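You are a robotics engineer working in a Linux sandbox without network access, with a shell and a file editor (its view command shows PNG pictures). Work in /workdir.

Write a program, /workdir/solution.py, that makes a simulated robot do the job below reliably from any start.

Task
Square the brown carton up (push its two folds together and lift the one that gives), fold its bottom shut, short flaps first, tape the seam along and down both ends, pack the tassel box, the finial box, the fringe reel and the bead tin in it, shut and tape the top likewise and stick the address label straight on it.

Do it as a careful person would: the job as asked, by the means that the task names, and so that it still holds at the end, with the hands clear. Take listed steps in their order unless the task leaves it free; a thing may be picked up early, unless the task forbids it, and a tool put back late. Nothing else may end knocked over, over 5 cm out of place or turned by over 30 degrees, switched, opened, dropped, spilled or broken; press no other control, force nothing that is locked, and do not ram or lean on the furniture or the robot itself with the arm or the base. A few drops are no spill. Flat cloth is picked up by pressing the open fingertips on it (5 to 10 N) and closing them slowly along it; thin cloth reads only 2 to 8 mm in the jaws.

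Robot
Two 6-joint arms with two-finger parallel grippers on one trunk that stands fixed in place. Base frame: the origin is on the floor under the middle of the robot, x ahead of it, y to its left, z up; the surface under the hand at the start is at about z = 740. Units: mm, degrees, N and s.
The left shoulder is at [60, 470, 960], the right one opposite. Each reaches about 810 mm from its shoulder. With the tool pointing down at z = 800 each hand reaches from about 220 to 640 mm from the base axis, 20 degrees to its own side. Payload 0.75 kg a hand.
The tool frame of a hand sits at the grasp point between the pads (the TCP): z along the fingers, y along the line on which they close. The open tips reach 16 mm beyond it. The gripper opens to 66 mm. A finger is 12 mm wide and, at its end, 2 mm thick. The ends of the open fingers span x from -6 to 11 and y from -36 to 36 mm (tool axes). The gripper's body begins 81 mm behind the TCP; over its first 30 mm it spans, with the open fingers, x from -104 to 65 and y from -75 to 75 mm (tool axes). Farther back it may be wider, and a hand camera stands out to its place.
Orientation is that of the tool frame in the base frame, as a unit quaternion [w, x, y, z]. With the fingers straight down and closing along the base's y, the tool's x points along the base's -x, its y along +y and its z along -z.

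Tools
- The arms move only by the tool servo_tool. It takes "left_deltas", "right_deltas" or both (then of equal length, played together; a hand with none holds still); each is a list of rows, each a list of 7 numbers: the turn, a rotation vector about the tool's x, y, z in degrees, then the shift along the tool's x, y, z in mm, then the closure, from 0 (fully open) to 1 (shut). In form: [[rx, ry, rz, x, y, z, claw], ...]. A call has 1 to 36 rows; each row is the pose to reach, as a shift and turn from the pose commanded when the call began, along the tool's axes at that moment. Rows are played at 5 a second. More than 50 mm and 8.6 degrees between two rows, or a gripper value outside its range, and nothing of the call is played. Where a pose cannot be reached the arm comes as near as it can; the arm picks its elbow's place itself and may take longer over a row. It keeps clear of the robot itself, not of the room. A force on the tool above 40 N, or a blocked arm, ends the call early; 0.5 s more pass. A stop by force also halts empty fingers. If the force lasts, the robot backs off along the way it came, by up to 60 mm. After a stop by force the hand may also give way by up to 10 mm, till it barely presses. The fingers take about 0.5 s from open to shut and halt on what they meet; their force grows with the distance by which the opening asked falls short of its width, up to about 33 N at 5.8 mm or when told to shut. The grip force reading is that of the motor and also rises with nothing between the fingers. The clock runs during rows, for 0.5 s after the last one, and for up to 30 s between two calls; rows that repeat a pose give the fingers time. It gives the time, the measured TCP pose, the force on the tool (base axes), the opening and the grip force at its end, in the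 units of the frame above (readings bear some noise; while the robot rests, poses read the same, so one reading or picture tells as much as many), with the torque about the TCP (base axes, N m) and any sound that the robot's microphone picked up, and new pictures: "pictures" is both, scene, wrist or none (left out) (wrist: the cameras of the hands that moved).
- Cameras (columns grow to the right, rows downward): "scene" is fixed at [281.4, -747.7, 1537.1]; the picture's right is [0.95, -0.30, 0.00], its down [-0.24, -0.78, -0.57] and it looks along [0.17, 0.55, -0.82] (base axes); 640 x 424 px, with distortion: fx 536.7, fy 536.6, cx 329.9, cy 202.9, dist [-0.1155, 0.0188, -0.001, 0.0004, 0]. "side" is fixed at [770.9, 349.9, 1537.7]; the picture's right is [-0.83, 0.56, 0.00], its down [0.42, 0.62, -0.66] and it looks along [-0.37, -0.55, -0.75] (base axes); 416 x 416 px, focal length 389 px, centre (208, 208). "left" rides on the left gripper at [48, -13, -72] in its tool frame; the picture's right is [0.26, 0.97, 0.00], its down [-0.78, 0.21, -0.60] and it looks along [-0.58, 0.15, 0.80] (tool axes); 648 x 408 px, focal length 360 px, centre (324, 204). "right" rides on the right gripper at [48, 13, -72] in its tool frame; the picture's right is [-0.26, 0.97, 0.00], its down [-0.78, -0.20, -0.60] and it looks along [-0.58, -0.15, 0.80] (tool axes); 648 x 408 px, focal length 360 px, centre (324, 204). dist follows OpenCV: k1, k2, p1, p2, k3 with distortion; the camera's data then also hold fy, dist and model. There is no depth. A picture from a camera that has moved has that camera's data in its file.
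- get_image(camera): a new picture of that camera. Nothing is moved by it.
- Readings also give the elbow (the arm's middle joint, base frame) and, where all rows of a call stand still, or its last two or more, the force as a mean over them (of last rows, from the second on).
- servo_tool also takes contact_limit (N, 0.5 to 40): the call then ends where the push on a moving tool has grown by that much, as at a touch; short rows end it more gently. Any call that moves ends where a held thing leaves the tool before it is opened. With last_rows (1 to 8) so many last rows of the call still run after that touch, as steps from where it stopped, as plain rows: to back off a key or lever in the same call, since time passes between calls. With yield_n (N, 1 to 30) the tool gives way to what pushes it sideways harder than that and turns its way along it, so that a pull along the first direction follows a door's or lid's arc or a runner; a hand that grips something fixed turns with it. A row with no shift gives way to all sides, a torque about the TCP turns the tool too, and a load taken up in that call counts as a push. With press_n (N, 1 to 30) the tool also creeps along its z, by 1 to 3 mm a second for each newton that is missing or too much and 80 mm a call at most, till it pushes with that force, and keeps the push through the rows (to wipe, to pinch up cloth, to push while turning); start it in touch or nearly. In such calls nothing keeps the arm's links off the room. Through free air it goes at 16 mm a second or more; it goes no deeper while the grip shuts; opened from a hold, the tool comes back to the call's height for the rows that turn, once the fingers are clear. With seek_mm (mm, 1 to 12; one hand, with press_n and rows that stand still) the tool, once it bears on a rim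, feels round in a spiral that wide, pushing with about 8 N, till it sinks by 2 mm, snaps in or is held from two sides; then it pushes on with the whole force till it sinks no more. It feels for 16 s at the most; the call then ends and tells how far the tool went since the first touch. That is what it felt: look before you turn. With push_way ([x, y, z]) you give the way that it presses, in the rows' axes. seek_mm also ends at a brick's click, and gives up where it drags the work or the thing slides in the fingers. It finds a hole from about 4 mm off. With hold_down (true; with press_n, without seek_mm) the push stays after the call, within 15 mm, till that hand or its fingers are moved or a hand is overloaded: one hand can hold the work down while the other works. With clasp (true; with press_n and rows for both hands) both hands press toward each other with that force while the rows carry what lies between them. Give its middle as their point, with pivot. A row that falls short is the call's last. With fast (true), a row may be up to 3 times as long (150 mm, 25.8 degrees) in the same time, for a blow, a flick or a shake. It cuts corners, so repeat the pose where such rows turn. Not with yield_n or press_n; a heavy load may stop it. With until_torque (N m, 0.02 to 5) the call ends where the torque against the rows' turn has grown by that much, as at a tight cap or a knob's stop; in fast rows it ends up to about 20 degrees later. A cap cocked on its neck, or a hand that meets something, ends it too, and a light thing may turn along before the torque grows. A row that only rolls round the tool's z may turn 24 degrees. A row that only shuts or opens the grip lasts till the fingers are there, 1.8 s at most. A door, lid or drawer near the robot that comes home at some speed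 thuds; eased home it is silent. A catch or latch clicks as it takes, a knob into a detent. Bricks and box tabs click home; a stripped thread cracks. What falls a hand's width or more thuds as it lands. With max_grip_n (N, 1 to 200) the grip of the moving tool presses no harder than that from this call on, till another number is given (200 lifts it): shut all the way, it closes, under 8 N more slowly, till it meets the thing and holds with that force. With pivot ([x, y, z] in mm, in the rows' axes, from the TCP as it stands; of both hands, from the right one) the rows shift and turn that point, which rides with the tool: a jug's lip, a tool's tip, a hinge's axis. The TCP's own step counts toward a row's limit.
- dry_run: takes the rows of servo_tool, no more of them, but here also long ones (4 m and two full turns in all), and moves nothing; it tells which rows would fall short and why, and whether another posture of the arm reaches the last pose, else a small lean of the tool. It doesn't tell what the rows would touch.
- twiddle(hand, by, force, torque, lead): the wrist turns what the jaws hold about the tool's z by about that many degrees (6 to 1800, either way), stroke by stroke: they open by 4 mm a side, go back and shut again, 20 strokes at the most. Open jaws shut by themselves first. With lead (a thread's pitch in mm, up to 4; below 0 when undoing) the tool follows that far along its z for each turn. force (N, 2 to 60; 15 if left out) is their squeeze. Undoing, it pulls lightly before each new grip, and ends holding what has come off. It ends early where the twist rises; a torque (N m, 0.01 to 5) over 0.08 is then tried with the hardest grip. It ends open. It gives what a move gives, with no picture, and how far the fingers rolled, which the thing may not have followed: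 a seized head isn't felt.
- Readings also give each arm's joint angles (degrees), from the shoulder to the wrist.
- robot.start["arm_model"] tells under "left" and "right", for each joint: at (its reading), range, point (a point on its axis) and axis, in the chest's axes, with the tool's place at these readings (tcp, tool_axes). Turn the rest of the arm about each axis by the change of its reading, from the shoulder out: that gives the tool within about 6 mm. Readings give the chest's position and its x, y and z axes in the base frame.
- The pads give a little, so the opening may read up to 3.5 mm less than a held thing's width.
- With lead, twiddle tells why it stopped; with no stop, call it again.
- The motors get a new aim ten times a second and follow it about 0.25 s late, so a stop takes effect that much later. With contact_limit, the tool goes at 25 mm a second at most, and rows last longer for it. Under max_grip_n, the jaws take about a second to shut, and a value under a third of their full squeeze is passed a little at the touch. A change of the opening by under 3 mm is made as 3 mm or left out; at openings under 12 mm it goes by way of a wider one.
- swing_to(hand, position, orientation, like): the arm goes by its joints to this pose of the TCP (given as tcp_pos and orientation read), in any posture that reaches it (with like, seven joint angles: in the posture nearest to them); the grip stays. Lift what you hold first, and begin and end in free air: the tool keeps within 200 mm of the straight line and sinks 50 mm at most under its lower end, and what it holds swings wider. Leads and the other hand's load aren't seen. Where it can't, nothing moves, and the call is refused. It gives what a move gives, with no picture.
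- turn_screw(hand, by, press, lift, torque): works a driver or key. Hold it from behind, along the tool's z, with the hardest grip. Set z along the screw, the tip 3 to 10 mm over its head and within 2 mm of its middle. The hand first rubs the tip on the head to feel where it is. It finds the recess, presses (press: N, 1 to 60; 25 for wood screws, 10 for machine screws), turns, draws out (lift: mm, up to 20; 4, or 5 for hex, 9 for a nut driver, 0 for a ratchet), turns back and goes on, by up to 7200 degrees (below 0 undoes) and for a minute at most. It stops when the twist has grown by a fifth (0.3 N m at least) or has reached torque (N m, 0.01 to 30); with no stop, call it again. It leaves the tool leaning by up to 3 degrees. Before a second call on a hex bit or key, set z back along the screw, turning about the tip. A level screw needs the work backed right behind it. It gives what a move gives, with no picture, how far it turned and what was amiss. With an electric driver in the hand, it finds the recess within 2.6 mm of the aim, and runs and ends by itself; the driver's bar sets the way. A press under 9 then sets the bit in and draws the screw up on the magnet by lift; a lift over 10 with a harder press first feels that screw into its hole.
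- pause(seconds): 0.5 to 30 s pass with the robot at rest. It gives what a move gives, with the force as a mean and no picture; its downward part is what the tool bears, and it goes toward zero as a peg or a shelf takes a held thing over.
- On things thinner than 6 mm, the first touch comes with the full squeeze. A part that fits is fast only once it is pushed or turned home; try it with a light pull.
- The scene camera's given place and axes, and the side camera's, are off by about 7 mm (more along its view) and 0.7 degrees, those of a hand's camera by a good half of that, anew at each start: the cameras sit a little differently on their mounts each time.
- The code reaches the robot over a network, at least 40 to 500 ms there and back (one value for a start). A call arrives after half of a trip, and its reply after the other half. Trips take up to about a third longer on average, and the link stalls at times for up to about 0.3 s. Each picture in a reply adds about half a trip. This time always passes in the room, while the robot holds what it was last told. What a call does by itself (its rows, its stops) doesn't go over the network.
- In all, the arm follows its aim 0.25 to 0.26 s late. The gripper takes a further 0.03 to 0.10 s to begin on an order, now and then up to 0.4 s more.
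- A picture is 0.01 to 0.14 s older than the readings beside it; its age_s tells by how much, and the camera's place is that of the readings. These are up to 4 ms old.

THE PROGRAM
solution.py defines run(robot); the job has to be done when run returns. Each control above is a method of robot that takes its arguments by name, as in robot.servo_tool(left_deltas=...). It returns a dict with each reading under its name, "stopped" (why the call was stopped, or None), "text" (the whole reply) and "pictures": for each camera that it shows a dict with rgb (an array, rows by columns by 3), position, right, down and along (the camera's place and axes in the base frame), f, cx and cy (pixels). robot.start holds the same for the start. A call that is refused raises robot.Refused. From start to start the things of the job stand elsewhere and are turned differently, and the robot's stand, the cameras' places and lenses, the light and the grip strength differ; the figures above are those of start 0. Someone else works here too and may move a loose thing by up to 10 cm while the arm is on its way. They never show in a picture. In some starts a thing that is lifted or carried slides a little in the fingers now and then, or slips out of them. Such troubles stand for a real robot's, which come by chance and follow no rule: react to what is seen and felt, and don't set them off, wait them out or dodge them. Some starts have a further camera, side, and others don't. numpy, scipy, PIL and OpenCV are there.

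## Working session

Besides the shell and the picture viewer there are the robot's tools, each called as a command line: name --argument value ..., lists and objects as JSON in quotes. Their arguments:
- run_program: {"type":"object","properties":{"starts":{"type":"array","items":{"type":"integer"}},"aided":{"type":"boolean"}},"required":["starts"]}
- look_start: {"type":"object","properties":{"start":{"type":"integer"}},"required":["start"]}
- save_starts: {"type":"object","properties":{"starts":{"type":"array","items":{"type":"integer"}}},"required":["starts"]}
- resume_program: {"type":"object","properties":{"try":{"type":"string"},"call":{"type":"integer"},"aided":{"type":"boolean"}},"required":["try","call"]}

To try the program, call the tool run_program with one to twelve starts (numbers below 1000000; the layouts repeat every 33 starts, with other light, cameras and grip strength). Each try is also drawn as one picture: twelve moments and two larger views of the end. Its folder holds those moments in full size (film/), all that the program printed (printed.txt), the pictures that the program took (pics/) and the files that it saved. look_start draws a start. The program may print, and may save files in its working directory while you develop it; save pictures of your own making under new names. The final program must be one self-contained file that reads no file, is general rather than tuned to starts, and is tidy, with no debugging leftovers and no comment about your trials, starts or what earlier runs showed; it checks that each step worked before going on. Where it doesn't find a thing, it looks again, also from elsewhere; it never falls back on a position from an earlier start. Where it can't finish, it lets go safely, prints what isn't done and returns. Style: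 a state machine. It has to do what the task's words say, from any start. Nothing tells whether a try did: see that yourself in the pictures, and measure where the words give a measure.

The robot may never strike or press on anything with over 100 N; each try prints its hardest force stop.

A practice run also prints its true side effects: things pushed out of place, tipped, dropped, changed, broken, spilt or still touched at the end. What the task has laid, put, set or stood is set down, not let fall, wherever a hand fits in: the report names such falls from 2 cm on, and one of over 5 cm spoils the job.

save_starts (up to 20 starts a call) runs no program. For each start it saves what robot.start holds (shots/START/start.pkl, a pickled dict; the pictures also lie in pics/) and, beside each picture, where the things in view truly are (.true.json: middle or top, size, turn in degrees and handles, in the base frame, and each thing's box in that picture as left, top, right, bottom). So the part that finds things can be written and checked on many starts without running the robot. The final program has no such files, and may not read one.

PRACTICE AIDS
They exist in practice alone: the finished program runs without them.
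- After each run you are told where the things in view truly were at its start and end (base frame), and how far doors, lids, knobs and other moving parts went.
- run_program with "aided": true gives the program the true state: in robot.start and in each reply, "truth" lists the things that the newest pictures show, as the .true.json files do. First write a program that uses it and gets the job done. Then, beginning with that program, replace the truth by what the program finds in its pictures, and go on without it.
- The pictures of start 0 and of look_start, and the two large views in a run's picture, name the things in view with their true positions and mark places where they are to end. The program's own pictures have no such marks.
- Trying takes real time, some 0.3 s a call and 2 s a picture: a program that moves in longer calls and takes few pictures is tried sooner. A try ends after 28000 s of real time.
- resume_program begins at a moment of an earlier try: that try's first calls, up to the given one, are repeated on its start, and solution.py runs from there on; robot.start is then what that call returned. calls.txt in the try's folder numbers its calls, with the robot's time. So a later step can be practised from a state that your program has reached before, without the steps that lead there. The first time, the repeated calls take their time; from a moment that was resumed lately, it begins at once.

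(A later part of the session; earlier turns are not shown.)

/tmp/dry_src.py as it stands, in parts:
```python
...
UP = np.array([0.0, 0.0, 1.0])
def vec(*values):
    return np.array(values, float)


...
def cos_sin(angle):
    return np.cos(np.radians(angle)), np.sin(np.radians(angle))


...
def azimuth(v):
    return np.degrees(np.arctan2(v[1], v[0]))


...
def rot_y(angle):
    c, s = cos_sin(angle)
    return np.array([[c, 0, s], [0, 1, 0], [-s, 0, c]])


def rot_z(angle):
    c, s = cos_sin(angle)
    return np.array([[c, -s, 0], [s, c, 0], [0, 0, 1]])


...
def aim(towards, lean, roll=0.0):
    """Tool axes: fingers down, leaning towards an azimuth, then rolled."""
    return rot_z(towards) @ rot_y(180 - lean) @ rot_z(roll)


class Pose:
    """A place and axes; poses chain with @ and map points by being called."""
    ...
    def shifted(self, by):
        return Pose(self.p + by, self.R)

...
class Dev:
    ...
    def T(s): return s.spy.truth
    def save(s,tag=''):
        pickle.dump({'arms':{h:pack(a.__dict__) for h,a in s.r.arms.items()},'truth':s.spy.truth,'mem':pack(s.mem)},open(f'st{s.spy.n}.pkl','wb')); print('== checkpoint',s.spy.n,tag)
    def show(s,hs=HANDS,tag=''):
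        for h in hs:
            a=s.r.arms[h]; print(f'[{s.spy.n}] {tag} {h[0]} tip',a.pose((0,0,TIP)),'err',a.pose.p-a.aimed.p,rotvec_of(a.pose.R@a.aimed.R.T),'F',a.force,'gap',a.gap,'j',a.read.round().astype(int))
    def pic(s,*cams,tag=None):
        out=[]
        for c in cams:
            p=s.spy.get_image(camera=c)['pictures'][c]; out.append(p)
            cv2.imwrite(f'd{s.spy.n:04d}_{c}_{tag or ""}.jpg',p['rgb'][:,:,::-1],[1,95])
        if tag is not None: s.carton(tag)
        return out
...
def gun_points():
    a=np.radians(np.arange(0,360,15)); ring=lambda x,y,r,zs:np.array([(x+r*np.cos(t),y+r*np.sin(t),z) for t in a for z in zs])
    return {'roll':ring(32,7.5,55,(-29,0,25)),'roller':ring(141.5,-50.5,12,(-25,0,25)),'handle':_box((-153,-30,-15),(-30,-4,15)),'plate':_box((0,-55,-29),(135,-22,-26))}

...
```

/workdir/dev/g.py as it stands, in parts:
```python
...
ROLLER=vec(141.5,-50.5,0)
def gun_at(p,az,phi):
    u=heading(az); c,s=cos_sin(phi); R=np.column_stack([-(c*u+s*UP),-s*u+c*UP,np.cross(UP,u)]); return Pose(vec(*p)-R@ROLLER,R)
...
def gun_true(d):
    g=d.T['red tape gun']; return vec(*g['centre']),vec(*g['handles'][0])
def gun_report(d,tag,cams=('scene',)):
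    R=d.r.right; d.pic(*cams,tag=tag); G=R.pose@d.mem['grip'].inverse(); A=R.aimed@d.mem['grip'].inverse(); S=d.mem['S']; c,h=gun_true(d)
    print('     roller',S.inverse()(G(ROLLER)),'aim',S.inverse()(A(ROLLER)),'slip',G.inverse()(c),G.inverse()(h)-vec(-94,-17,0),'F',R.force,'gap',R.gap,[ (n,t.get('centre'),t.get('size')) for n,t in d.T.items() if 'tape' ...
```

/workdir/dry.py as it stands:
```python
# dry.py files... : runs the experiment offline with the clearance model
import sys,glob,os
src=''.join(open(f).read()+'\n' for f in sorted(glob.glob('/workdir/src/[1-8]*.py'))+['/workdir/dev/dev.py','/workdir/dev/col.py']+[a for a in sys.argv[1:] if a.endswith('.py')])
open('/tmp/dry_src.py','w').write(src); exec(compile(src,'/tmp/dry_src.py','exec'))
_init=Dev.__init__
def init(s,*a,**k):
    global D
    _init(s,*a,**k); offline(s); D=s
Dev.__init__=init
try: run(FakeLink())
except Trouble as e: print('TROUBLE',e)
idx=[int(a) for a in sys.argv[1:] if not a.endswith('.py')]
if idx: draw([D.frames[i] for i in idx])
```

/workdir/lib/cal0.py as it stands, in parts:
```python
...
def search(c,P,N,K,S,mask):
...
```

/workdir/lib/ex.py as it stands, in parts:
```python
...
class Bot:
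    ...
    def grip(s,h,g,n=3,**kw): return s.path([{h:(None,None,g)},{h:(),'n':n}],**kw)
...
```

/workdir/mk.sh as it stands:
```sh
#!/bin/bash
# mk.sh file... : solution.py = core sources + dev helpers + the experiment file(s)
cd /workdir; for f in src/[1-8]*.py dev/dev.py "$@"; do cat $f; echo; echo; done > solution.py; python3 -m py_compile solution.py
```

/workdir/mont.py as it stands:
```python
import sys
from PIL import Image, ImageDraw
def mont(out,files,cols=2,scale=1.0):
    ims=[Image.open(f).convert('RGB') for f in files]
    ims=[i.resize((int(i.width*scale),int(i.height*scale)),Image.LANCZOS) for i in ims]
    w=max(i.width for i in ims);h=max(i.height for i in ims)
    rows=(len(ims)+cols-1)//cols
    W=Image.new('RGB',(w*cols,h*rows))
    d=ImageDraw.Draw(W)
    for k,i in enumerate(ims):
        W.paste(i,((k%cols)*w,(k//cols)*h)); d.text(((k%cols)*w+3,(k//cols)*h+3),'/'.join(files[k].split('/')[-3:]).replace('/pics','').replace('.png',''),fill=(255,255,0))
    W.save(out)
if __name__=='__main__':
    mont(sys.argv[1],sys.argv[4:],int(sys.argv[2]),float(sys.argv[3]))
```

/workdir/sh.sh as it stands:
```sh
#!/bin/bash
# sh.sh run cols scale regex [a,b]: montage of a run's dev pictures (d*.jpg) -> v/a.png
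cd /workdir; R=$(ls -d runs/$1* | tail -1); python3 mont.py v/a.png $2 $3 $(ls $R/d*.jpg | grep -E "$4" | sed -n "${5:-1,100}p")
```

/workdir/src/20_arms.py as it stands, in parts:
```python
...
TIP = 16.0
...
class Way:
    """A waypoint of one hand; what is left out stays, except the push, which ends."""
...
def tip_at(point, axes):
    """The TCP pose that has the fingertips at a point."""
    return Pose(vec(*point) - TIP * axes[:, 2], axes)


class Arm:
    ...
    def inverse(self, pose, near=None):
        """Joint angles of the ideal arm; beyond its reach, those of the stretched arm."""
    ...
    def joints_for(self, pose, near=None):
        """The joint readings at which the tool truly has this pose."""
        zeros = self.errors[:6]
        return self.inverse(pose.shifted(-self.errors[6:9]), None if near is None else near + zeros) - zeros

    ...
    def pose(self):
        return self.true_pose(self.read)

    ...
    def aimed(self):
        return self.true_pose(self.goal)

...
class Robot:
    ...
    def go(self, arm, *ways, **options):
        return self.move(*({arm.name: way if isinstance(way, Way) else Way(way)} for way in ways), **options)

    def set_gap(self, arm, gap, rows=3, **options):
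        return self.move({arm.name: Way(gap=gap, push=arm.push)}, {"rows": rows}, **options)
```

View /workdir/v/a.png

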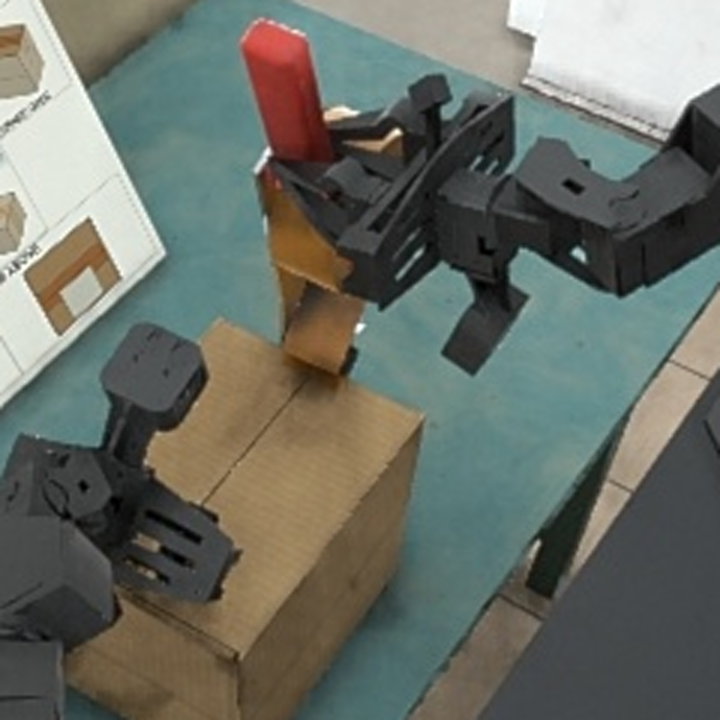

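```bash
cd /workdir
cat > dev/e2.py <<'EOF'
def run(robot):
    d=Dev(robot,state=(30,169)); r=d.r; L,R=r.left,r.right; R.point=vec(0,0,TIP); L.point=vec(0,0,TIP)
    S=d.mem['S']=Pose((398,-104.5,929),rot_z(93)); d.mem.update(held=0,fl=dict(lb=90,rb=90,fb=90,bb=90))
    G=Pose((459,-533,769),rot_z(5)); grip=tip_at((-42,-17,-11),aim(0,36)); d.mem['grip']=grip
    r.go(R,Way(R.joints_for((G@grip).shifted(100*UP)),gap=66),Way(G@grip)); r.set_gap(R,0,rows=5); R.load=(4.5,grip.inverse()((10,0,0))); R.point=grip.inverse()(ROLLER)
    if hasattr(d,'dry'): R.carry={k:grip.inverse()(v) for k,v in gun_points().items()}
    r.go(R,(G@grip).shifted(vec(0,0,300)))
    def w(x,z,phi,n=0,f=0,t=0):
        c,s=cos_sin(n); return Way(gun_at(S((x,0,z)),93,phi)@grip,push=S.R@(f*vec(c,0,-s)+t*vec(s,0,c)))
    q=R.joints_for(w(-165,50,95).pose,vec(51,-13,138,75,-49,126))
    r.go(R,Way(q),w(-160,-55,95)); d.show(['right']); gun_report(d,'ready',('side',)); d.save()
    r.go(R,w(-136,-55,95),w(-135,-55,95,0,4),speed=30); gun_report(d,'touch',('side',)); d.save()
    r.go(R,w(-135,-25,95,0,4,4),w(-135,0,95,0,4,4),speed=30); gun_report(d,'up',('side',)); d.save()
    r.go(R,w(-132,8,100,45,4,4),w(-123,12,105,90,8,4),w(-90,12,105,90,8,4),speed=30); gun_report(d,'over',('side',)); d.save()
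    r.go(R,w(-30,12,105,90,8,4),speed=30); gun_report(d,'along',('side','left')); d.show(['right']); d.save()
EOF
sed -i 's/^def gun_report(d,tag,cams=(.scene.,)):/&\n    if hasattr(d,"dry"): return/' dev/g.py
python3 dry.py dev/g.py dev/e2.py 2>&1| tail -14; ./mk.sh dev/g.py dev/e2.py
```

```text
~170 rows 22 room {'r': 13} 
~171 rows 6 room {'r': 13} 
~172 rows 10 room {'r': 28} 
~173 rows 35 room {'r': 28} 
   j [ 38 -23 129 131 -36  70]
~174 rows 5 room {'r': 45} r.roller/rw:7@4
~175 rows 10 room {'r': 38} r.roller/rw:7@0 r.roller/rb:10@8
~176 rows 11 room {'r': 26} r.roller/fb:-2@7 r.roller/bb:-2@8 r.roller/rw:0@6 r.roller/rb:2@6 r.plate/bb:12@10
~177 rows 10 room {'r': 35} r.roller/fb:-1@3 r.roller/bb:-1@3 r.roller/rb:3@3 r.plate/bb:9@1 r.plate/rw:11@0
   j [ 51 -15 112 133 -46  79]
```

resume_program --try "030_start18" --call 169 --aided true

```text
start 18: the program ran to its end; ended at 367 s after 14 calls; force stops 0; side effects: order back bottom is still touched; order front bottom is still touched; order gun is still touched; picture: runs/032_start18/film.png
truly, at the start (base frame, mm): brown carton middle [435.0, -115.0, 742.0], turned -90.0 degrees; tassel box middle [305.0, 103.0, 755.0], turned 164.0 degrees; brown carton inside top [390.0, -115.0, 828.0], turned -90.0 degrees; finial box middle [437.0, 223.0, 757.0], turned -154.0 degrees; fringe reel middle [431.0, 52.0, 759.0], turned 13.0 degrees; bead tin middle [343.0, 252.0, 757.0], turned -142.0 degrees; address label middle [540.0, 130.0, 815.0], turned -90.0 degrees; brown carton front bottom flap middle [341.0, -115.0, 742.0], turned to 0.0 degrees (shut 90.0, open 0.0); brown carton left wall middle [435.0, -80.0, 749.0], turned to 2.0 degrees (shut 90.0, open 0.0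); brown carton left bottom flap middle [345.0, -80.0, 749.0], turned to 0.0 degrees (shut 90.0, open 0.0); brown carton back wall middle [435.0, -285.0, 752.0], turned to 178.0 degrees (shut 90.0, open 0.0); brown carton back bottom flap middle [341.0, -285.0, 752.0], turned to 0.0 degrees (shut 90.0, open 0.0); brown carton left top flap middle [525.0, -80.0, 749.0], turned to 0.0 degrees (shut 90.0, open 0.0); brown carton front top flap middle [529.0, -115.0, 742.0], turned to 0.0 degrees (shut 90.0, open 0.0); brown carton back top flap middle [529.0, -285.0, 752.0], turned to 0.0 degrees (shut 90.0, open 0.0); label feeder middle [566.0, 130.0, 777.0], turned -90.0 degrees
truly, at the end (base frame, mm): brown carton middle [311.0, -108.0, 876.0], turned -87.0 degrees; tassel box middle [300.0, 361.0, 755.0], turned -180.0 degrees; brown carton inside top [397.0, -104.0, 921.0], turned -87.0 degrees; finial box middle [437.0, 223.0, 757.0], turned -154.0 degrees; fringe reel middle [416.0, 369.0, 759.0], turned 60.0 degrees; bead tin middle [343.0, 252.0, 757.0], turned -142.0 degrees; address label middle [540.0, 130.0, 815.0], turned -90.0 degrees; brown carton left bottom flap middle [394.0, -26.0, 923.0], turned to 90.1 degrees (shut 90.0, open 0.0); red tape gun middle [421.0, -267.0, 1081.0], turned -88.0 degrees; brown carton front bottom flap middle [354.0, -106.0, 927.0], turned to 90.3 degrees (shut 90.0, open 0.0); brown carton back bottom flap middle [441.0, -103.0, 927.0], turned to 90.3 degrees (shut 90.0, open 0.0); brown carton left wall middle [392.0, 17.0, 876.0], turned to 89.6 degrees (shut 90.0, open 0.0); brown carton back wall middle [484.0, -101.0, 876.0], turned to 90.4 degrees (shut 90.0, open 0.0); brown carton right bottom flap middle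 [401.0, -183.0, 923.0], turned to 90.2 degrees (shut 90.0, open 0.0); brown carton left top flap middle [392.0, 17.0, 786.0], turned to -0.0 degrees (shut 90.0, open 0.0); brown carton back top flap middle [483.0, -101.0, 783.0], turned to 2.2 degrees (shut 90.0, open 0.0)
truly, parts that move: brown carton front bottom flap turns from 90 (shut) to 0 (open) degrees: 0 at the start, -1.4 to 90.3 on the way, 90.3 at the end; brown carton left wall turns from 90 (shut) to 0 (open) degrees: 2 at the start, 2 to 89.7 on the way, 89.6 at the end; brown carton left bottom flap turns from 90 (shut) to 0 (open) degrees: 0 at the start, 0 to 90.1 on the way, 90.1 at the end; brown carton back wall turns from 90 (shut) to 0 (open) degrees: 178 at the start, 90.3 to 178 on the way, 90.4 at the end; brown carton back bottom flap turns from 90 (shut) to 0 (open) degrees: 0 at the start, -1.4 to 90.3 on the way, 90.3 at the end; brown carton left top flap turns from 90 (shut) to 0 (open) degrees: 0 at the start, 0 to 0 on the way, -0 at the end; brown carton front top flap turns from 90 (shut) to 0 (open) degrees: 0 at the start, 0 to 1.3 on the way, 0.3 at the end; brown carton back top flap turns from 90 (shut) to 0 (open) degrees: 0 at the start, 0 to 2.7 on the way, 2.2 at the end
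[173]  r tip [ 421.6 -311.9 1053.4] err [ 1.7  1.2 -0.4] [-0.3  0.4 -0.3] F [ 0.9 -0.1  1.8] gap 21.8 j [ 38 -22 128 131 -36  69]
[174] ready F [311.0, -108.0, 876.0] -87.0 90 in [398.0, -104.0, 921.0] -87.0 bb=90 bt=2 bw=90 fb=90 lb=90 lt=-0 lw=90 rb=90 rw=90
     roller [-159.9   -0.7  -55.7] aim [-160.    0.  -55.] slip [3.2 0.2 2.9] [4.3 0.3 8.1] F [ 0.9 -0.1  1.8] gap 21.8 []
== checkpoint 174 
[176] touch F [311.0, -108.0, 876.0] -87.0 90 in [398.0, -104.0, 921.0] -87.0 bb=90 bw=90 fb=90 lb=90 lt=-0 lw=90 rb=90 rw=90
     roller [-134.9   -0.5  -58.5] aim [-135.    0.  -55.] slip [3.8 0.9 3. ] [4.  0.1 8.3] F [ -5.2 -11.   -7.3] gap 21.8 []
== checkpoint 176 
   ! 177 servo_tool ['heard: rip']
[178] up F [311.0, -108.0, 876.0] -87.0 90 in [398.0, -104.0, 921.0] -87.0 bb=90 bt=2 bw=90 fb=90 lb=90 lt=-0 lw=90 rb=90
     roller [-132.2   -3.2    2.2] aim [-135.    0.   -0.] slip [2.8 1.4 3.2] [ 3.1 -0.3  9. ] F [  0.7  -2.6 -10.6] gap 21.8 []
== checkpoint 178 
   ! 179 servo_tool ['heard: rip']
[180] over F [311.0, -108.0, 876.0] -87.0 90 in [398.0, -104.0, 921.0] -87.0 bb=90 bt=2 bw=90 fb=90 lb=90 lt=-0 lw=90 rb=90
     roller [-112.5  -14.8   14.5] aim [-90.  -0.  12.] slip [0.7 4.7 5.1] [ 2.6 -1.8  6.2] F [ -0.4 -15.5   4. ] gap 22.4 []
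== checkpoint 180 
[183] along F [311.0, -108.0, 876.0] -87.0 90 in [397.0, -104.0, 921.0] -87.0 bb=90 bt=2 bw=90 fb=90 lb=90 lt=-0 lw=90 rb=90
     roller [-70.1 -28.4  17.7] aim [-30.   0.  12.] slip [-8.7 15.7  4.8] [  1.1 -11.4   4.4] F [  2.5 -17.1   7.5] gap 27.3 []
[183]  r tip [ 434.7 -241.1 1120.6] err [ 19.4 -26.4  10.6] [-3.8 -2.6 -2.1] F [  2.5 -17.1   7.5] gap 27.3 j [ 48 -16 111 131 -46  76]
== checkpoint 183
```

```bash
cd /workdir && cat > zoom.py <<'EOF'
# zoom.py RUN regex x0 y0 x1 y1 scale cols : crops of a run's dev pictures -> v/a.png
import sys,glob,re,cv2,numpy as np
run,rx=sys.argv[1:3]; x0,y0,x1,y1=map(int,sys.argv[3:7]); sc=float(sys.argv[7]); cols=int(sys.argv[8])
fs=[f for f in sorted(glob.glob(f'/workdir/runs/{run}*/d*.jpg')) if re.search(rx,f.split('/')[-1])]; ims=[]
for f in fs:
    a=cv2.resize(cv2.imread(f)[y0:y1,x0:x1],None,fx=sc,fy=sc,interpolation=cv2.INTER_CUBIC); cv2.putText(a,f.split('/')[-1][2:-4],(2,12),0,.4,(0,255,255)); ims.append(a)
while len(ims)%cols: ims.append(ims[0]*0)
cv2.imwrite('/workdir/v/a.png',np.vstack([np.hstack(ims[i:i+cols]) for i in range(0,len(ims),cols)]))
EOF
python3 zoom.py 032 'side_(up|over|along)' 150 0 350 220 2 3
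```

```text
(no output)
```

View /workdir/v/a.png

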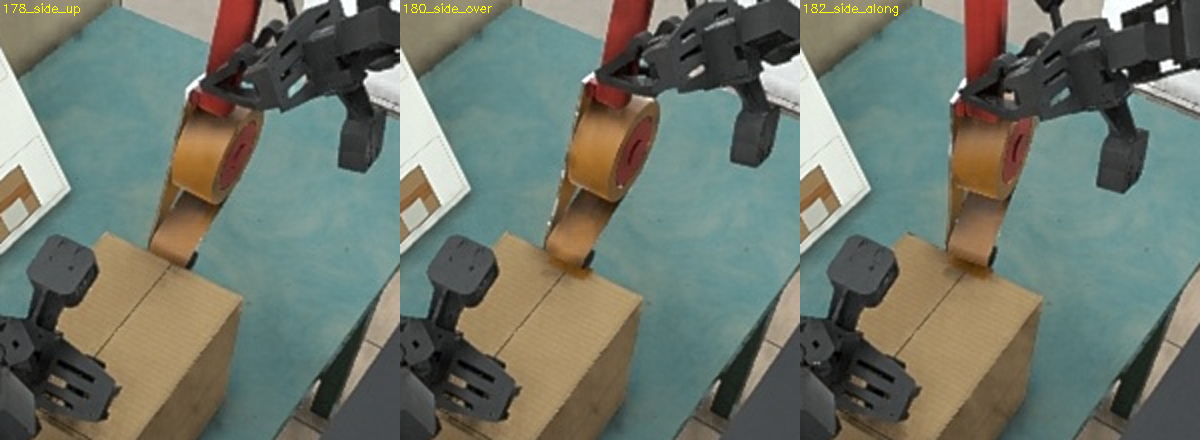

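```bash
cd /workdir && cat >> dev/g.py <<'EOF'
def gun_report(d,tag,cams=('side',)):
    if hasattr(d,"dry"): return
    R=d.r.right; d.pic(*cams,tag=None); G=R.pose@d.mem['grip'].inverse(); A=R.aimed@d.mem['grip'].inverse(); S=d.mem['S']; c,h=gun_true(d)
    v=G.inverse()(h)-G.inverse()(c); a=azimuth(-v)-azimuth((94,17)); b=np.degrees(np.arcsin(v[2]/95.5)); T=G@Pose(G.inverse()(c),rot_z(a)@rot_y(b)); T_=d.T; i=T_['brown carton inside']
    print(f'[{d.spy.n}]',tag,'roller true',S.inverse()(T(ROLLER)),'hand',S.inverse()(G(ROLLER)),'aim',S.inverse()(A(ROLLER)),'pry %.0f %.0f'%(a,b),'F',S.R.T@R.force,'gap',R.gap,'in',i['top'],i['yaw'],[round(T_['brown carton '+n+' flap']['now']) for n in ('front bottom','back bottom')],[n for n in T_ if 'tape' in n and 'gun' not in n])
EOF
cat > dev/e2.py <<'EOF'
def run(robot):
    d=Dev(robot,state=(32,178)); r=d.r; L,R=r.left,r.right; S=d.mem['S']; grip=d.mem['grip']
    def w(x,z,phi,n=0,f=0,t=0):
        c,s=cos_sin(n); return Way(gun_at(S((x,0,z)),93,phi)@grip,push=S.R@(f*vec(c,0,-s)+t*vec(s,0,c)))
    r.go(R,w(-135,12,95,0,1,3),w(-130,20,95,45,0,3),w(-118,20,95,90,0,3),speed=30); gun_report(d,'edge'); d.save()
    r.go(R,w(-105,17,95,90,1,3),w(-90,16,95,90,3,3),speed=30); gun_report(d,'over'); d.save()
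    r.go(R,w(-30,16,95,90,3,3),speed=30); gun_report(d,'along'); d.save()
    r.go(R,w(0,16,105,90,3,3),speed=30); gun_report(d,'along'); d.save()
EOF
./mk.sh dev/g.py dev/e2.py
```

```text
(no output)
```

resume_program --try "032_start18" --call 178 --aided true

```text
start 18: the program ran to its end; ended at 369 s after 8 calls; force stops 0; side effects: order back bottom is still touched; order front bottom is still touched; order gun is still touched; picture: runs/033_start18/film.png
truly, at the start (base frame, mm): brown carton middle [435.0, -115.0, 742.0], turned -90.0 degrees; tassel box middle [305.0, 103.0, 755.0], turned 164.0 degrees; brown carton inside top [390.0, -115.0, 828.0], turned -90.0 degrees; finial box middle [437.0, 223.0, 757.0], turned -154.0 degrees; fringe reel middle [431.0, 52.0, 759.0], turned 13.0 degrees; bead tin middle [343.0, 252.0, 757.0], turned -142.0 degrees; address label middle [540.0, 130.0, 815.0], turned -90.0 degrees; brown carton front bottom flap middle [341.0, -115.0, 742.0], turned to 0.0 degrees (shut 90.0, open 0.0); brown carton left wall middle [435.0, -80.0, 749.0], turned to 2.0 degrees (shut 90.0, open 0.0); brown carton left bottom flap middle [345.0, -80.0, 749.0], turned to 0.0 degrees (shut 90.0, open 0.0); brown carton back wall middle [435.0, -285.0, 752.0], turned to 178.0 degrees (shut 90.0, open 0.0); brown carton back bottom flap middle [341.0, -285.0, 752.0], turned to 0.0 degrees (shut 90.0, open 0.0); brown carton left top flap middle [525.0, -80.0, 749.0], turned to 0.0 degrees (shut 90.0, open 0.0); brown carton front top flap middle [529.0, -115.0, 742.0], turned to 0.0 degrees (shut 90.0, open 0.0); brown carton back top flap middle [529.0, -285.0, 752.0], turned to 0.0 degrees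 (shut 90.0, open 0.0); label feeder middle [566.0, 130.0, 777.0], turned -90.0 degrees
truly, at the end (base frame, mm): brown carton middle [311.0, -108.0, 876.0], turned -87.0 degrees; tassel box middle [300.0, 361.0, 755.0], turned -180.0 degrees; brown carton inside top [398.0, -104.0, 921.0], turned -87.0 degrees; finial box middle [437.0, 223.0, 757.0], turned -154.0 degrees; fringe reel middle [416.0, 369.0, 759.0], turned 60.0 degrees; bead tin middle [343.0, 252.0, 757.0], turned -142.0 degrees; address label middle [540.0, 130.0, 815.0], turned -90.0 degrees; brown carton left bottom flap middle [394.0, -26.0, 923.0], turned to 90.0 degrees (shut 90.0, open 0.0); red tape gun middle [397.0, -185.0, 1064.0], turned 84.0 degrees; brown carton front bottom flap middle [354.0, -106.0, 927.0], turned to 90.3 degrees (shut 90.0, open 0.0); brown carton back bottom flap middle [441.0, -103.0, 927.0], turned to 90.3 degrees (shut 90.0, open 0.0); brown carton left wall middle [392.0, 17.0, 876.0], turned to 89.6 degrees (shut 90.0, open 0.0); brown carton back wall middle [484.0, -101.0, 876.0], turned to 90.4 degrees (shut 90.0, open 0.0); brown carton right bottom flap middle [401.0, -183.0, 923.0], turned to 90.1 degrees (shut 90.0, open 0.0); brown carton left top flap middle [392.0, 17.0, 786.0], turned to -0.0 degrees (shut 90.0, open 0.0); brown carton back top flap middle [483.0, -101.0, 783.0], turned to 2.3 degrees (shut 90.0, open 0.0)
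truly, parts that move: brown carton front bottom flap turns from 90 (shut) to 0 (open) degrees: 0 at the start, 0 to 90.3 on the way, 90.3 at the end; brown carton left wall turns from 90 (shut) to 0 (open) degrees: 2 at the start, 2 to 89.6 on the way, 89.6 at the end; brown carton left bottom flap turns from 90 (shut) to 0 (open) degrees: 0 at the start, 0 to 90 on the way, 90 at the end; brown carton back wall turns from 90 (shut) to 0 (open) degrees: 178 at the start, 90.4 to 178 on the way, 90.4 at the end; brown carton back bottom flap turns from 90 (shut) to 0 (open) degrees: 0 at the start, 0 to 90.3 on the way, 90.3 at the end; brown carton left top flap turns from 90 (shut) to 0 (open) degrees: 0 at the start, 0 to 0 on the way, -0 at the end; brown carton front top flap turns from 90 (shut) to 0 (open) degrees: 0 at the start, -1 to 0 on the way, -0.9 at the end; brown carton back top flap turns from 90 (shut) to 0 (open) degrees: 0 at the start, 0 to 2.3 on the way, 2.3 at the end
[180] edge roller true [-114.8   -3.6   13.2] hand [-109.9    1.    17.6] aim [-118.    0.   20.] pry 1 3 F [-3.5  3.2 -6.9] gap 21.8 in [398.0, -104.0, 921.0] -87.0 [90, 90] []
== checkpoint 180 
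   ! 181 servo_tool ['heard: snap, rip']
[182] over roller true [-83.9  -4.2  12.5] hand [-81.5  -0.1  15.6] aim [-90.   0.  16.] pry 1 3 F [-7.1  3.8 -4.7] gap 21.8 in [398.0, -104.0, 921.0] -87.0 [90, 90] []
== checkpoint 182 
   ! 183 servo_tool ['heard: rip, rip']
[184] along roller true [-25.1  -3.   11.9] hand [-22.8   2.3  15.4] aim [-30.   0.  16.] pry 1 3 F [-8.5  3.8 -4.8] gap 21.8 in [398.0, -104.0, 921.0] -87.0 [90, 90] []
== checkpoint 184 
[186] along roller true [ 4.8 -2.2 11.4] hand [ 6.   3.2 15.6] aim [ 0.  0. 16.] pry 1 3 F [ 8.8 -5.   0.7] gap 21.8 in [398.0, -104.0, 921.0] -87.0 [90, 90] []
== checkpoint 186
```

```bash
cd /workdir && python3 zoom.py 033 'side' 160 0 330 220 1.8 4
```

```text
(no output)
```

View /workdir/v/a.png

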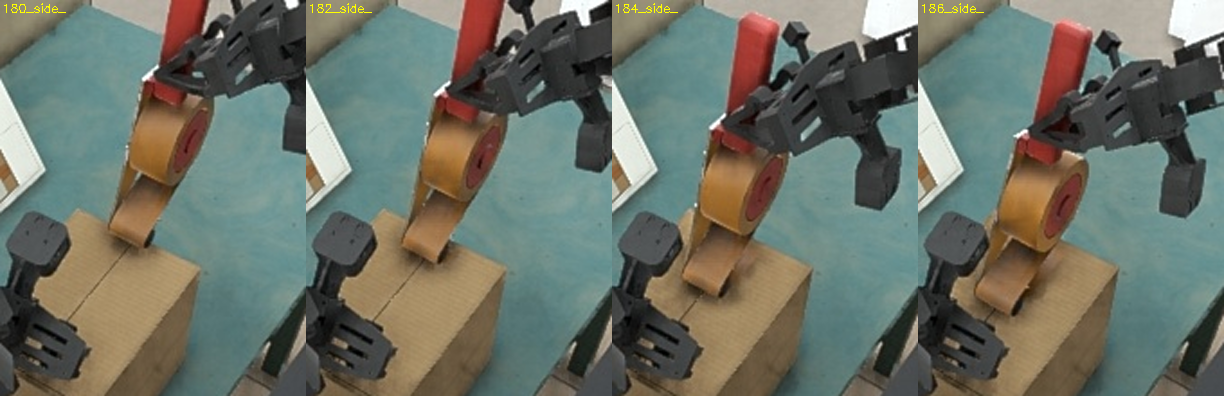

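```bash
cd /workdir
cat > dev/e2.py <<'EOF'
def run(robot):
    d=Dev(robot,state=(33,186)); r=d.r; L,R=r.left,r.right; S=d.mem['S']; grip=d.mem['grip']
    def w(x,z,phi,n=0,f=0,t=0):
        c,s=cos_sin(n); return Way(gun_at(S((x,0,z)),93,phi)@grip,push=S.R@(f*vec(c,0,-s)+t*vec(s,0,c)))
    d.pic('right')
    r.go(R,w(0,30,105),speed=30); gun_report(d,'lift')
    r.go(R,w(0,60,105),speed=30); gun_report(d,'lift')
    r.go(R,w(-100,90,105),w(-230,-20,60),speed=80); gun_report(d,'away',('side','right')); d.save()
    r.go(L,Way(L.aimed.shifted(70*UP)),speed=40); gun_report(d,'free',('side','left'))
EOF
python3 dry.py dev/g.py dev/e2.py 2>&1| tail -14; ./mk.sh dev/g.py dev/e2.py
```

```text
~187 rows 3 room {'r': 42} 
~188 rows 5 room {'r': 38} 
~189 rows 14 room {'r': 24} 
~190 rows 9 room {'l': 38} 
```

resume_program --try "033_start18" --call 186 --aided true

```text
start 18: the program ran to its end; ended at 379 s after 11 calls; force stops 0; side effects: order gun is still touched; picture: runs/034_start18/film.png
truly, at the start (base frame, mm): brown carton middle [435.0, -115.0, 742.0], turned -90.0 degrees; tassel box middle [305.0, 103.0, 755.0], turned 164.0 degrees; brown carton inside top [390.0, -115.0, 828.0], turned -90.0 degrees; finial box middle [437.0, 223.0, 757.0], turned -154.0 degrees; fringe reel middle [431.0, 52.0, 759.0], turned 13.0 degrees; bead tin middle [343.0, 252.0, 757.0], turned -142.0 degrees; address label middle [540.0, 130.0, 815.0], turned -90.0 degrees; brown carton front bottom flap middle [341.0, -115.0, 742.0], turned to 0.0 degrees (shut 90.0, open 0.0); brown carton left wall middle [435.0, -80.0, 749.0], turned to 2.0 degrees (shut 90.0, open 0.0); brown carton left bottom flap middle [345.0, -80.0, 749.0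], turned to 0.0 degrees (shut 90.0, open 0.0); brown carton back wall middle [435.0, -285.0, 752.0], turned to 178.0 degrees (shut 90.0, open 0.0); brown carton back bottom flap middle [341.0, -285.0, 752.0], turned to 0.0 degrees (shut 90.0, open 0.0); brown carton left top flap middle [525.0, -80.0, 749.0], turned to 0.0 degrees (shut 90.0, open 0.0); brown carton front top flap middle [529.0, -115.0, 742.0], turned to 0.0 degrees (shut 90.0, open 0.0); brown carton back top flap middle [529.0, -285.0, 752.0], turned to 0.0 degrees (shut 90.0, open 0.0); label feeder middle [566.0, 130.0, 777.0], turned -90.0 degrees
truly, at the end (base frame, mm): brown carton middle [308.0, -105.0, 876.0], turned -87.0 degrees; tassel box middle [300.0, 361.0, 755.0], turned -180.0 degrees; brown carton inside top [395.0, -100.0, 921.0], turned -87.0 degrees; finial box middle [437.0, 223.0, 757.0], turned -154.0 degrees; fringe reel middle [416.0, 369.0, 759.0], turned 60.0 degrees; bead tin middle [343.0, 252.0, 757.0], turned -142.0 degrees; address label middle [540.0, 130.0, 815.0], turned -90.0 degrees; red tape gun middle [407.0, -309.0, 1052.0], turned -81.0 degrees; brown carton left bottom flap middle [390.0, -22.0, 923.0], turned to 90.0 degrees (shut 90.0, open 0.0); brown carton back bottom flap middle [438.0, -99.0, 927.0], turned to 90.3 degrees (shut 90.0, open 0.0); brown carton front bottom flap middle [351.0, -102.0, 927.0], turned to 90.3 degrees (shut 90.0, open 0.0); brown carton left wall middle [388.0, 21.0, 876.0], turned to 89.6 degrees (shut 90.0, open 0.0); brown carton right bottom flap middle [399.0, -179.0, 923.0], turned to 90.0 degrees (shut 90.0, open 0.0); brown carton back wall middle [482.0, -96.0, 876.0], turned to 90.4 degrees (shut 90.0, open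 0.0); brown carton right wall middle [401.0, -222.0, 876.0], turned to 89.6 degrees (shut 90.0, open 0.0); brown carton left top flap middle [388.0, 21.0, 787.0], turned to -0.0 degrees (shut 90.0, open 0.0)
truly, parts that move: brown carton front bottom flap turns from 90 (shut) to 0 (open) degrees: 0 at the start, 0 to 90.3 on the way, 90.3 at the end; brown carton left wall turns from 90 (shut) to 0 (open) degrees: 2 at the start, 2 to 89.6 on the way, 89.6 at the end; brown carton left bottom flap turns from 90 (shut) to 0 (open) degrees: 0 at the start, 0 to 90 on the way, 90 at the end; brown carton back wall turns from 90 (shut) to 0 (open) degrees: 178 at the start, 90.4 to 178 on the way, 90.4 at the end; brown carton back bottom flap turns from 90 (shut) to 0 (open) degrees: 0 at the start, 0 to 90.3 on the way, 90.3 at the end; brown carton left top flap turns from 90 (shut) to 0 (open) degrees: 0 at the start, 0 to 0 on the way, -0 at the end; brown carton front top flap turns from 90 (shut) to 0 (open) degrees: 0 at the start, 0 to 0 on the way, 0 at the end; brown carton back top flap turns from 90 (shut) to 0 (open) degrees: 0 at the start, 0 to 2.4 on the way, 2.3 at the end
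[189] lift roller true [-0.4 -2.7 22.6] hand [-0.1  2.1 24.8] aim [-0. -0. 30.] pry 0 3 F [  2.4   0.1 -10.9] gap 21.8 in [398.0, -104.0, 921.0] -87.0 [90, 90] []
[191] lift roller true [-1.6 -3.7 51.5] hand [-1.   0.5 55.2] aim [ 0. -0. 60.] pry 0 3 F [  0.6   0.1 -11.5] gap 21.8 in [398.0, -104.0, 921.0] -87.0 [90, 90] []
   ! 192 servo_tool ['heard: snap']
[194] away roller true [-233.3   -5.3  -23.3] hand [-229.2   -0.3  -21.6] aim [-230.    0.  -20.] pry 1 3 F [ 0.3 -1.7  1. ] gap 21.8 in [398.0, -104.0, 921.0] -87.0 [90, 90] []
== checkpoint 194 
[197] free roller true [-233.2   -5.5  -24.3] hand [-230.5   -0.6  -21.9] aim [-230.    0.  -20.] pry 1 3 F [-0.2 -0.6 -0.5] gap 21.8 in [395.0, -100.0, 921.0] -87.0 [90, 90] []
```

```bash
cd /workdir && python3 zoom.py 034 'side' 160 0 330 220 1.8 4; cp v/a.png v/b.png; ./sh.sh 034 2 0.9 'right'; python3 -c "
import cv2,numpy as np
a=cv2.imread('v/b.png');b=cv2.imread('v/a.png');w=max(a.shape[1],b.shape[1]);cv2.imwrite('v/a.png',np.vstack([np.pad(x,((0,0),(0,w-x.shape[1]),(0,0))) for x in (a,b)]))"
```

```text
(no output)
```

View /workdir/v/a.png

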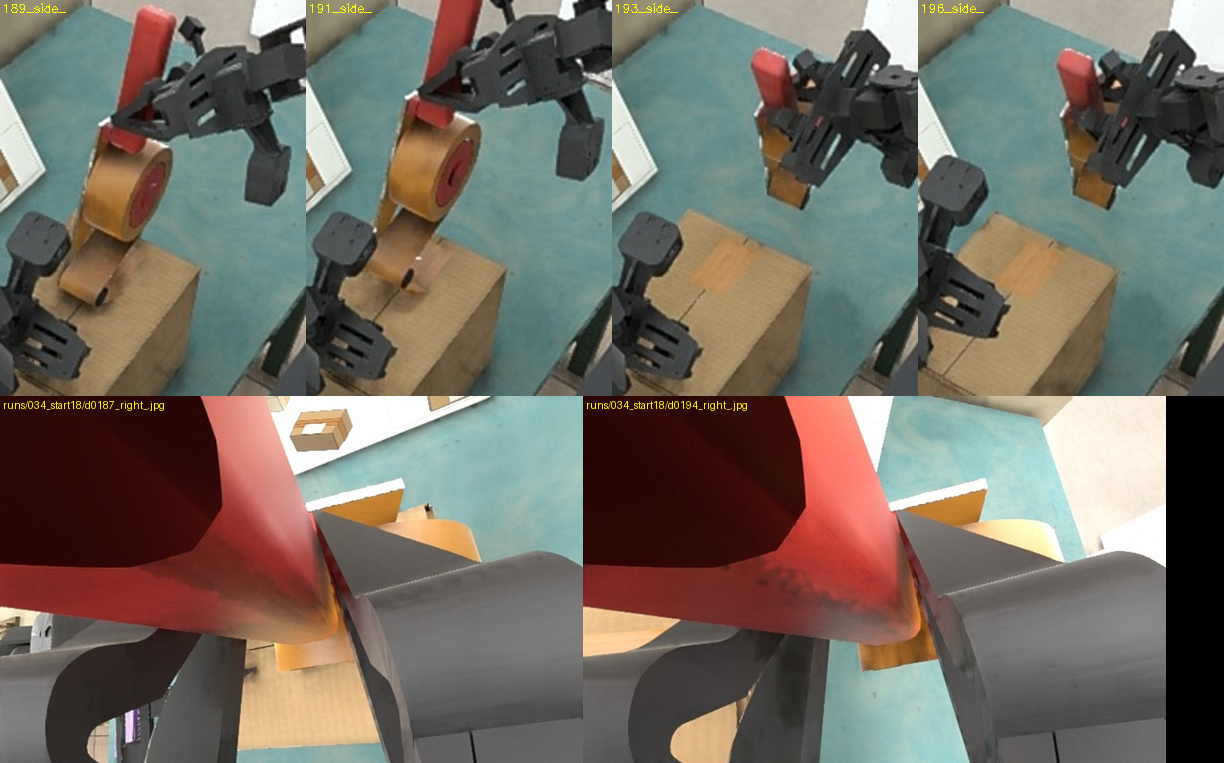

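```bash
cd /workdir
cat > dev/e2.py <<'EOF'
def run(robot):
    d=Dev(robot,state=(32,176)); r=d.r; L,R=r.left,r.right; S=d.mem['S']; grip=d.mem['grip']
    def w(x,z,phi,n=0,f=0,t=0):
        c,s=cos_sin(n); return Way(gun_at(S((x,3,z+4)),93,phi)@grip,push=S.R@(f*vec(c,0,-s)+t*vec(s,0,c)))
    r.go(R,w(-134,-25,95,0,3,1),w(-134,-5,95,0,3,1),w(-128,6,95,35,3,1),speed=30); gun_report(d,'notch'); d.save()
    r.go(R,w(-124,15,95,0,2,0),speed=20); gun_report(d,'rise')
    r.go(R,w(-121,12,95,90,4,1),speed=20); gun_report(d,'down')
    r.go(R,w(-10,12,95,90,4,1),speed=40); gun_report(d,'along'); d.save()
    r.go(L,Way(L.aimed.shifted(30*UP)),Way(L.aimed.shifted(vec(-20,230,130))),speed=100)
    r.go(R,w(50,12,85,90,4,1),w(110,12,70,90,4,1),speed=40); gun_report(d,'end'); d.save()
    r.go(R,w(126,8,60,120,2,1),w(134,-4,50,170,1,1),speed=30); gun_report(d,'edge'); d.save()
    r.go(R,w(134,-55,50,180,1,1),speed=30); gun_report(d,'wall'); d.save()
    r.go(R,w(134,-55,70,180,1,0),speed=30); gun_report(d,'tilt'); d.save()
    r.go(R,w(170,-55,75),w(170,60,80),w(100,130,90),speed=50); gun_report(d,'off',('side','scene')); d.save()
EOF
python3 dry.py dev/g.py dev/e2.py 2>&1| tail -14; ./mk.sh dev/g.py dev/e2.py
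```

```text
~177 rows 13 room {'r': 38} 
~178 rows 3 room {'r': 38} 
~179 rows 2 room {'r': 38} 
~180 rows 14 room {'r': 39} 
~181 rows 15 room {'l': 38} 
~182 rows 26 room {'r': 0} 
~183 rows 30 room {'r': -3} 
~184 rows 18 room {'r': -3} 
~185 rows 11 room {'r': -1} 
~186 rows 29 room {'r': 0} 
```

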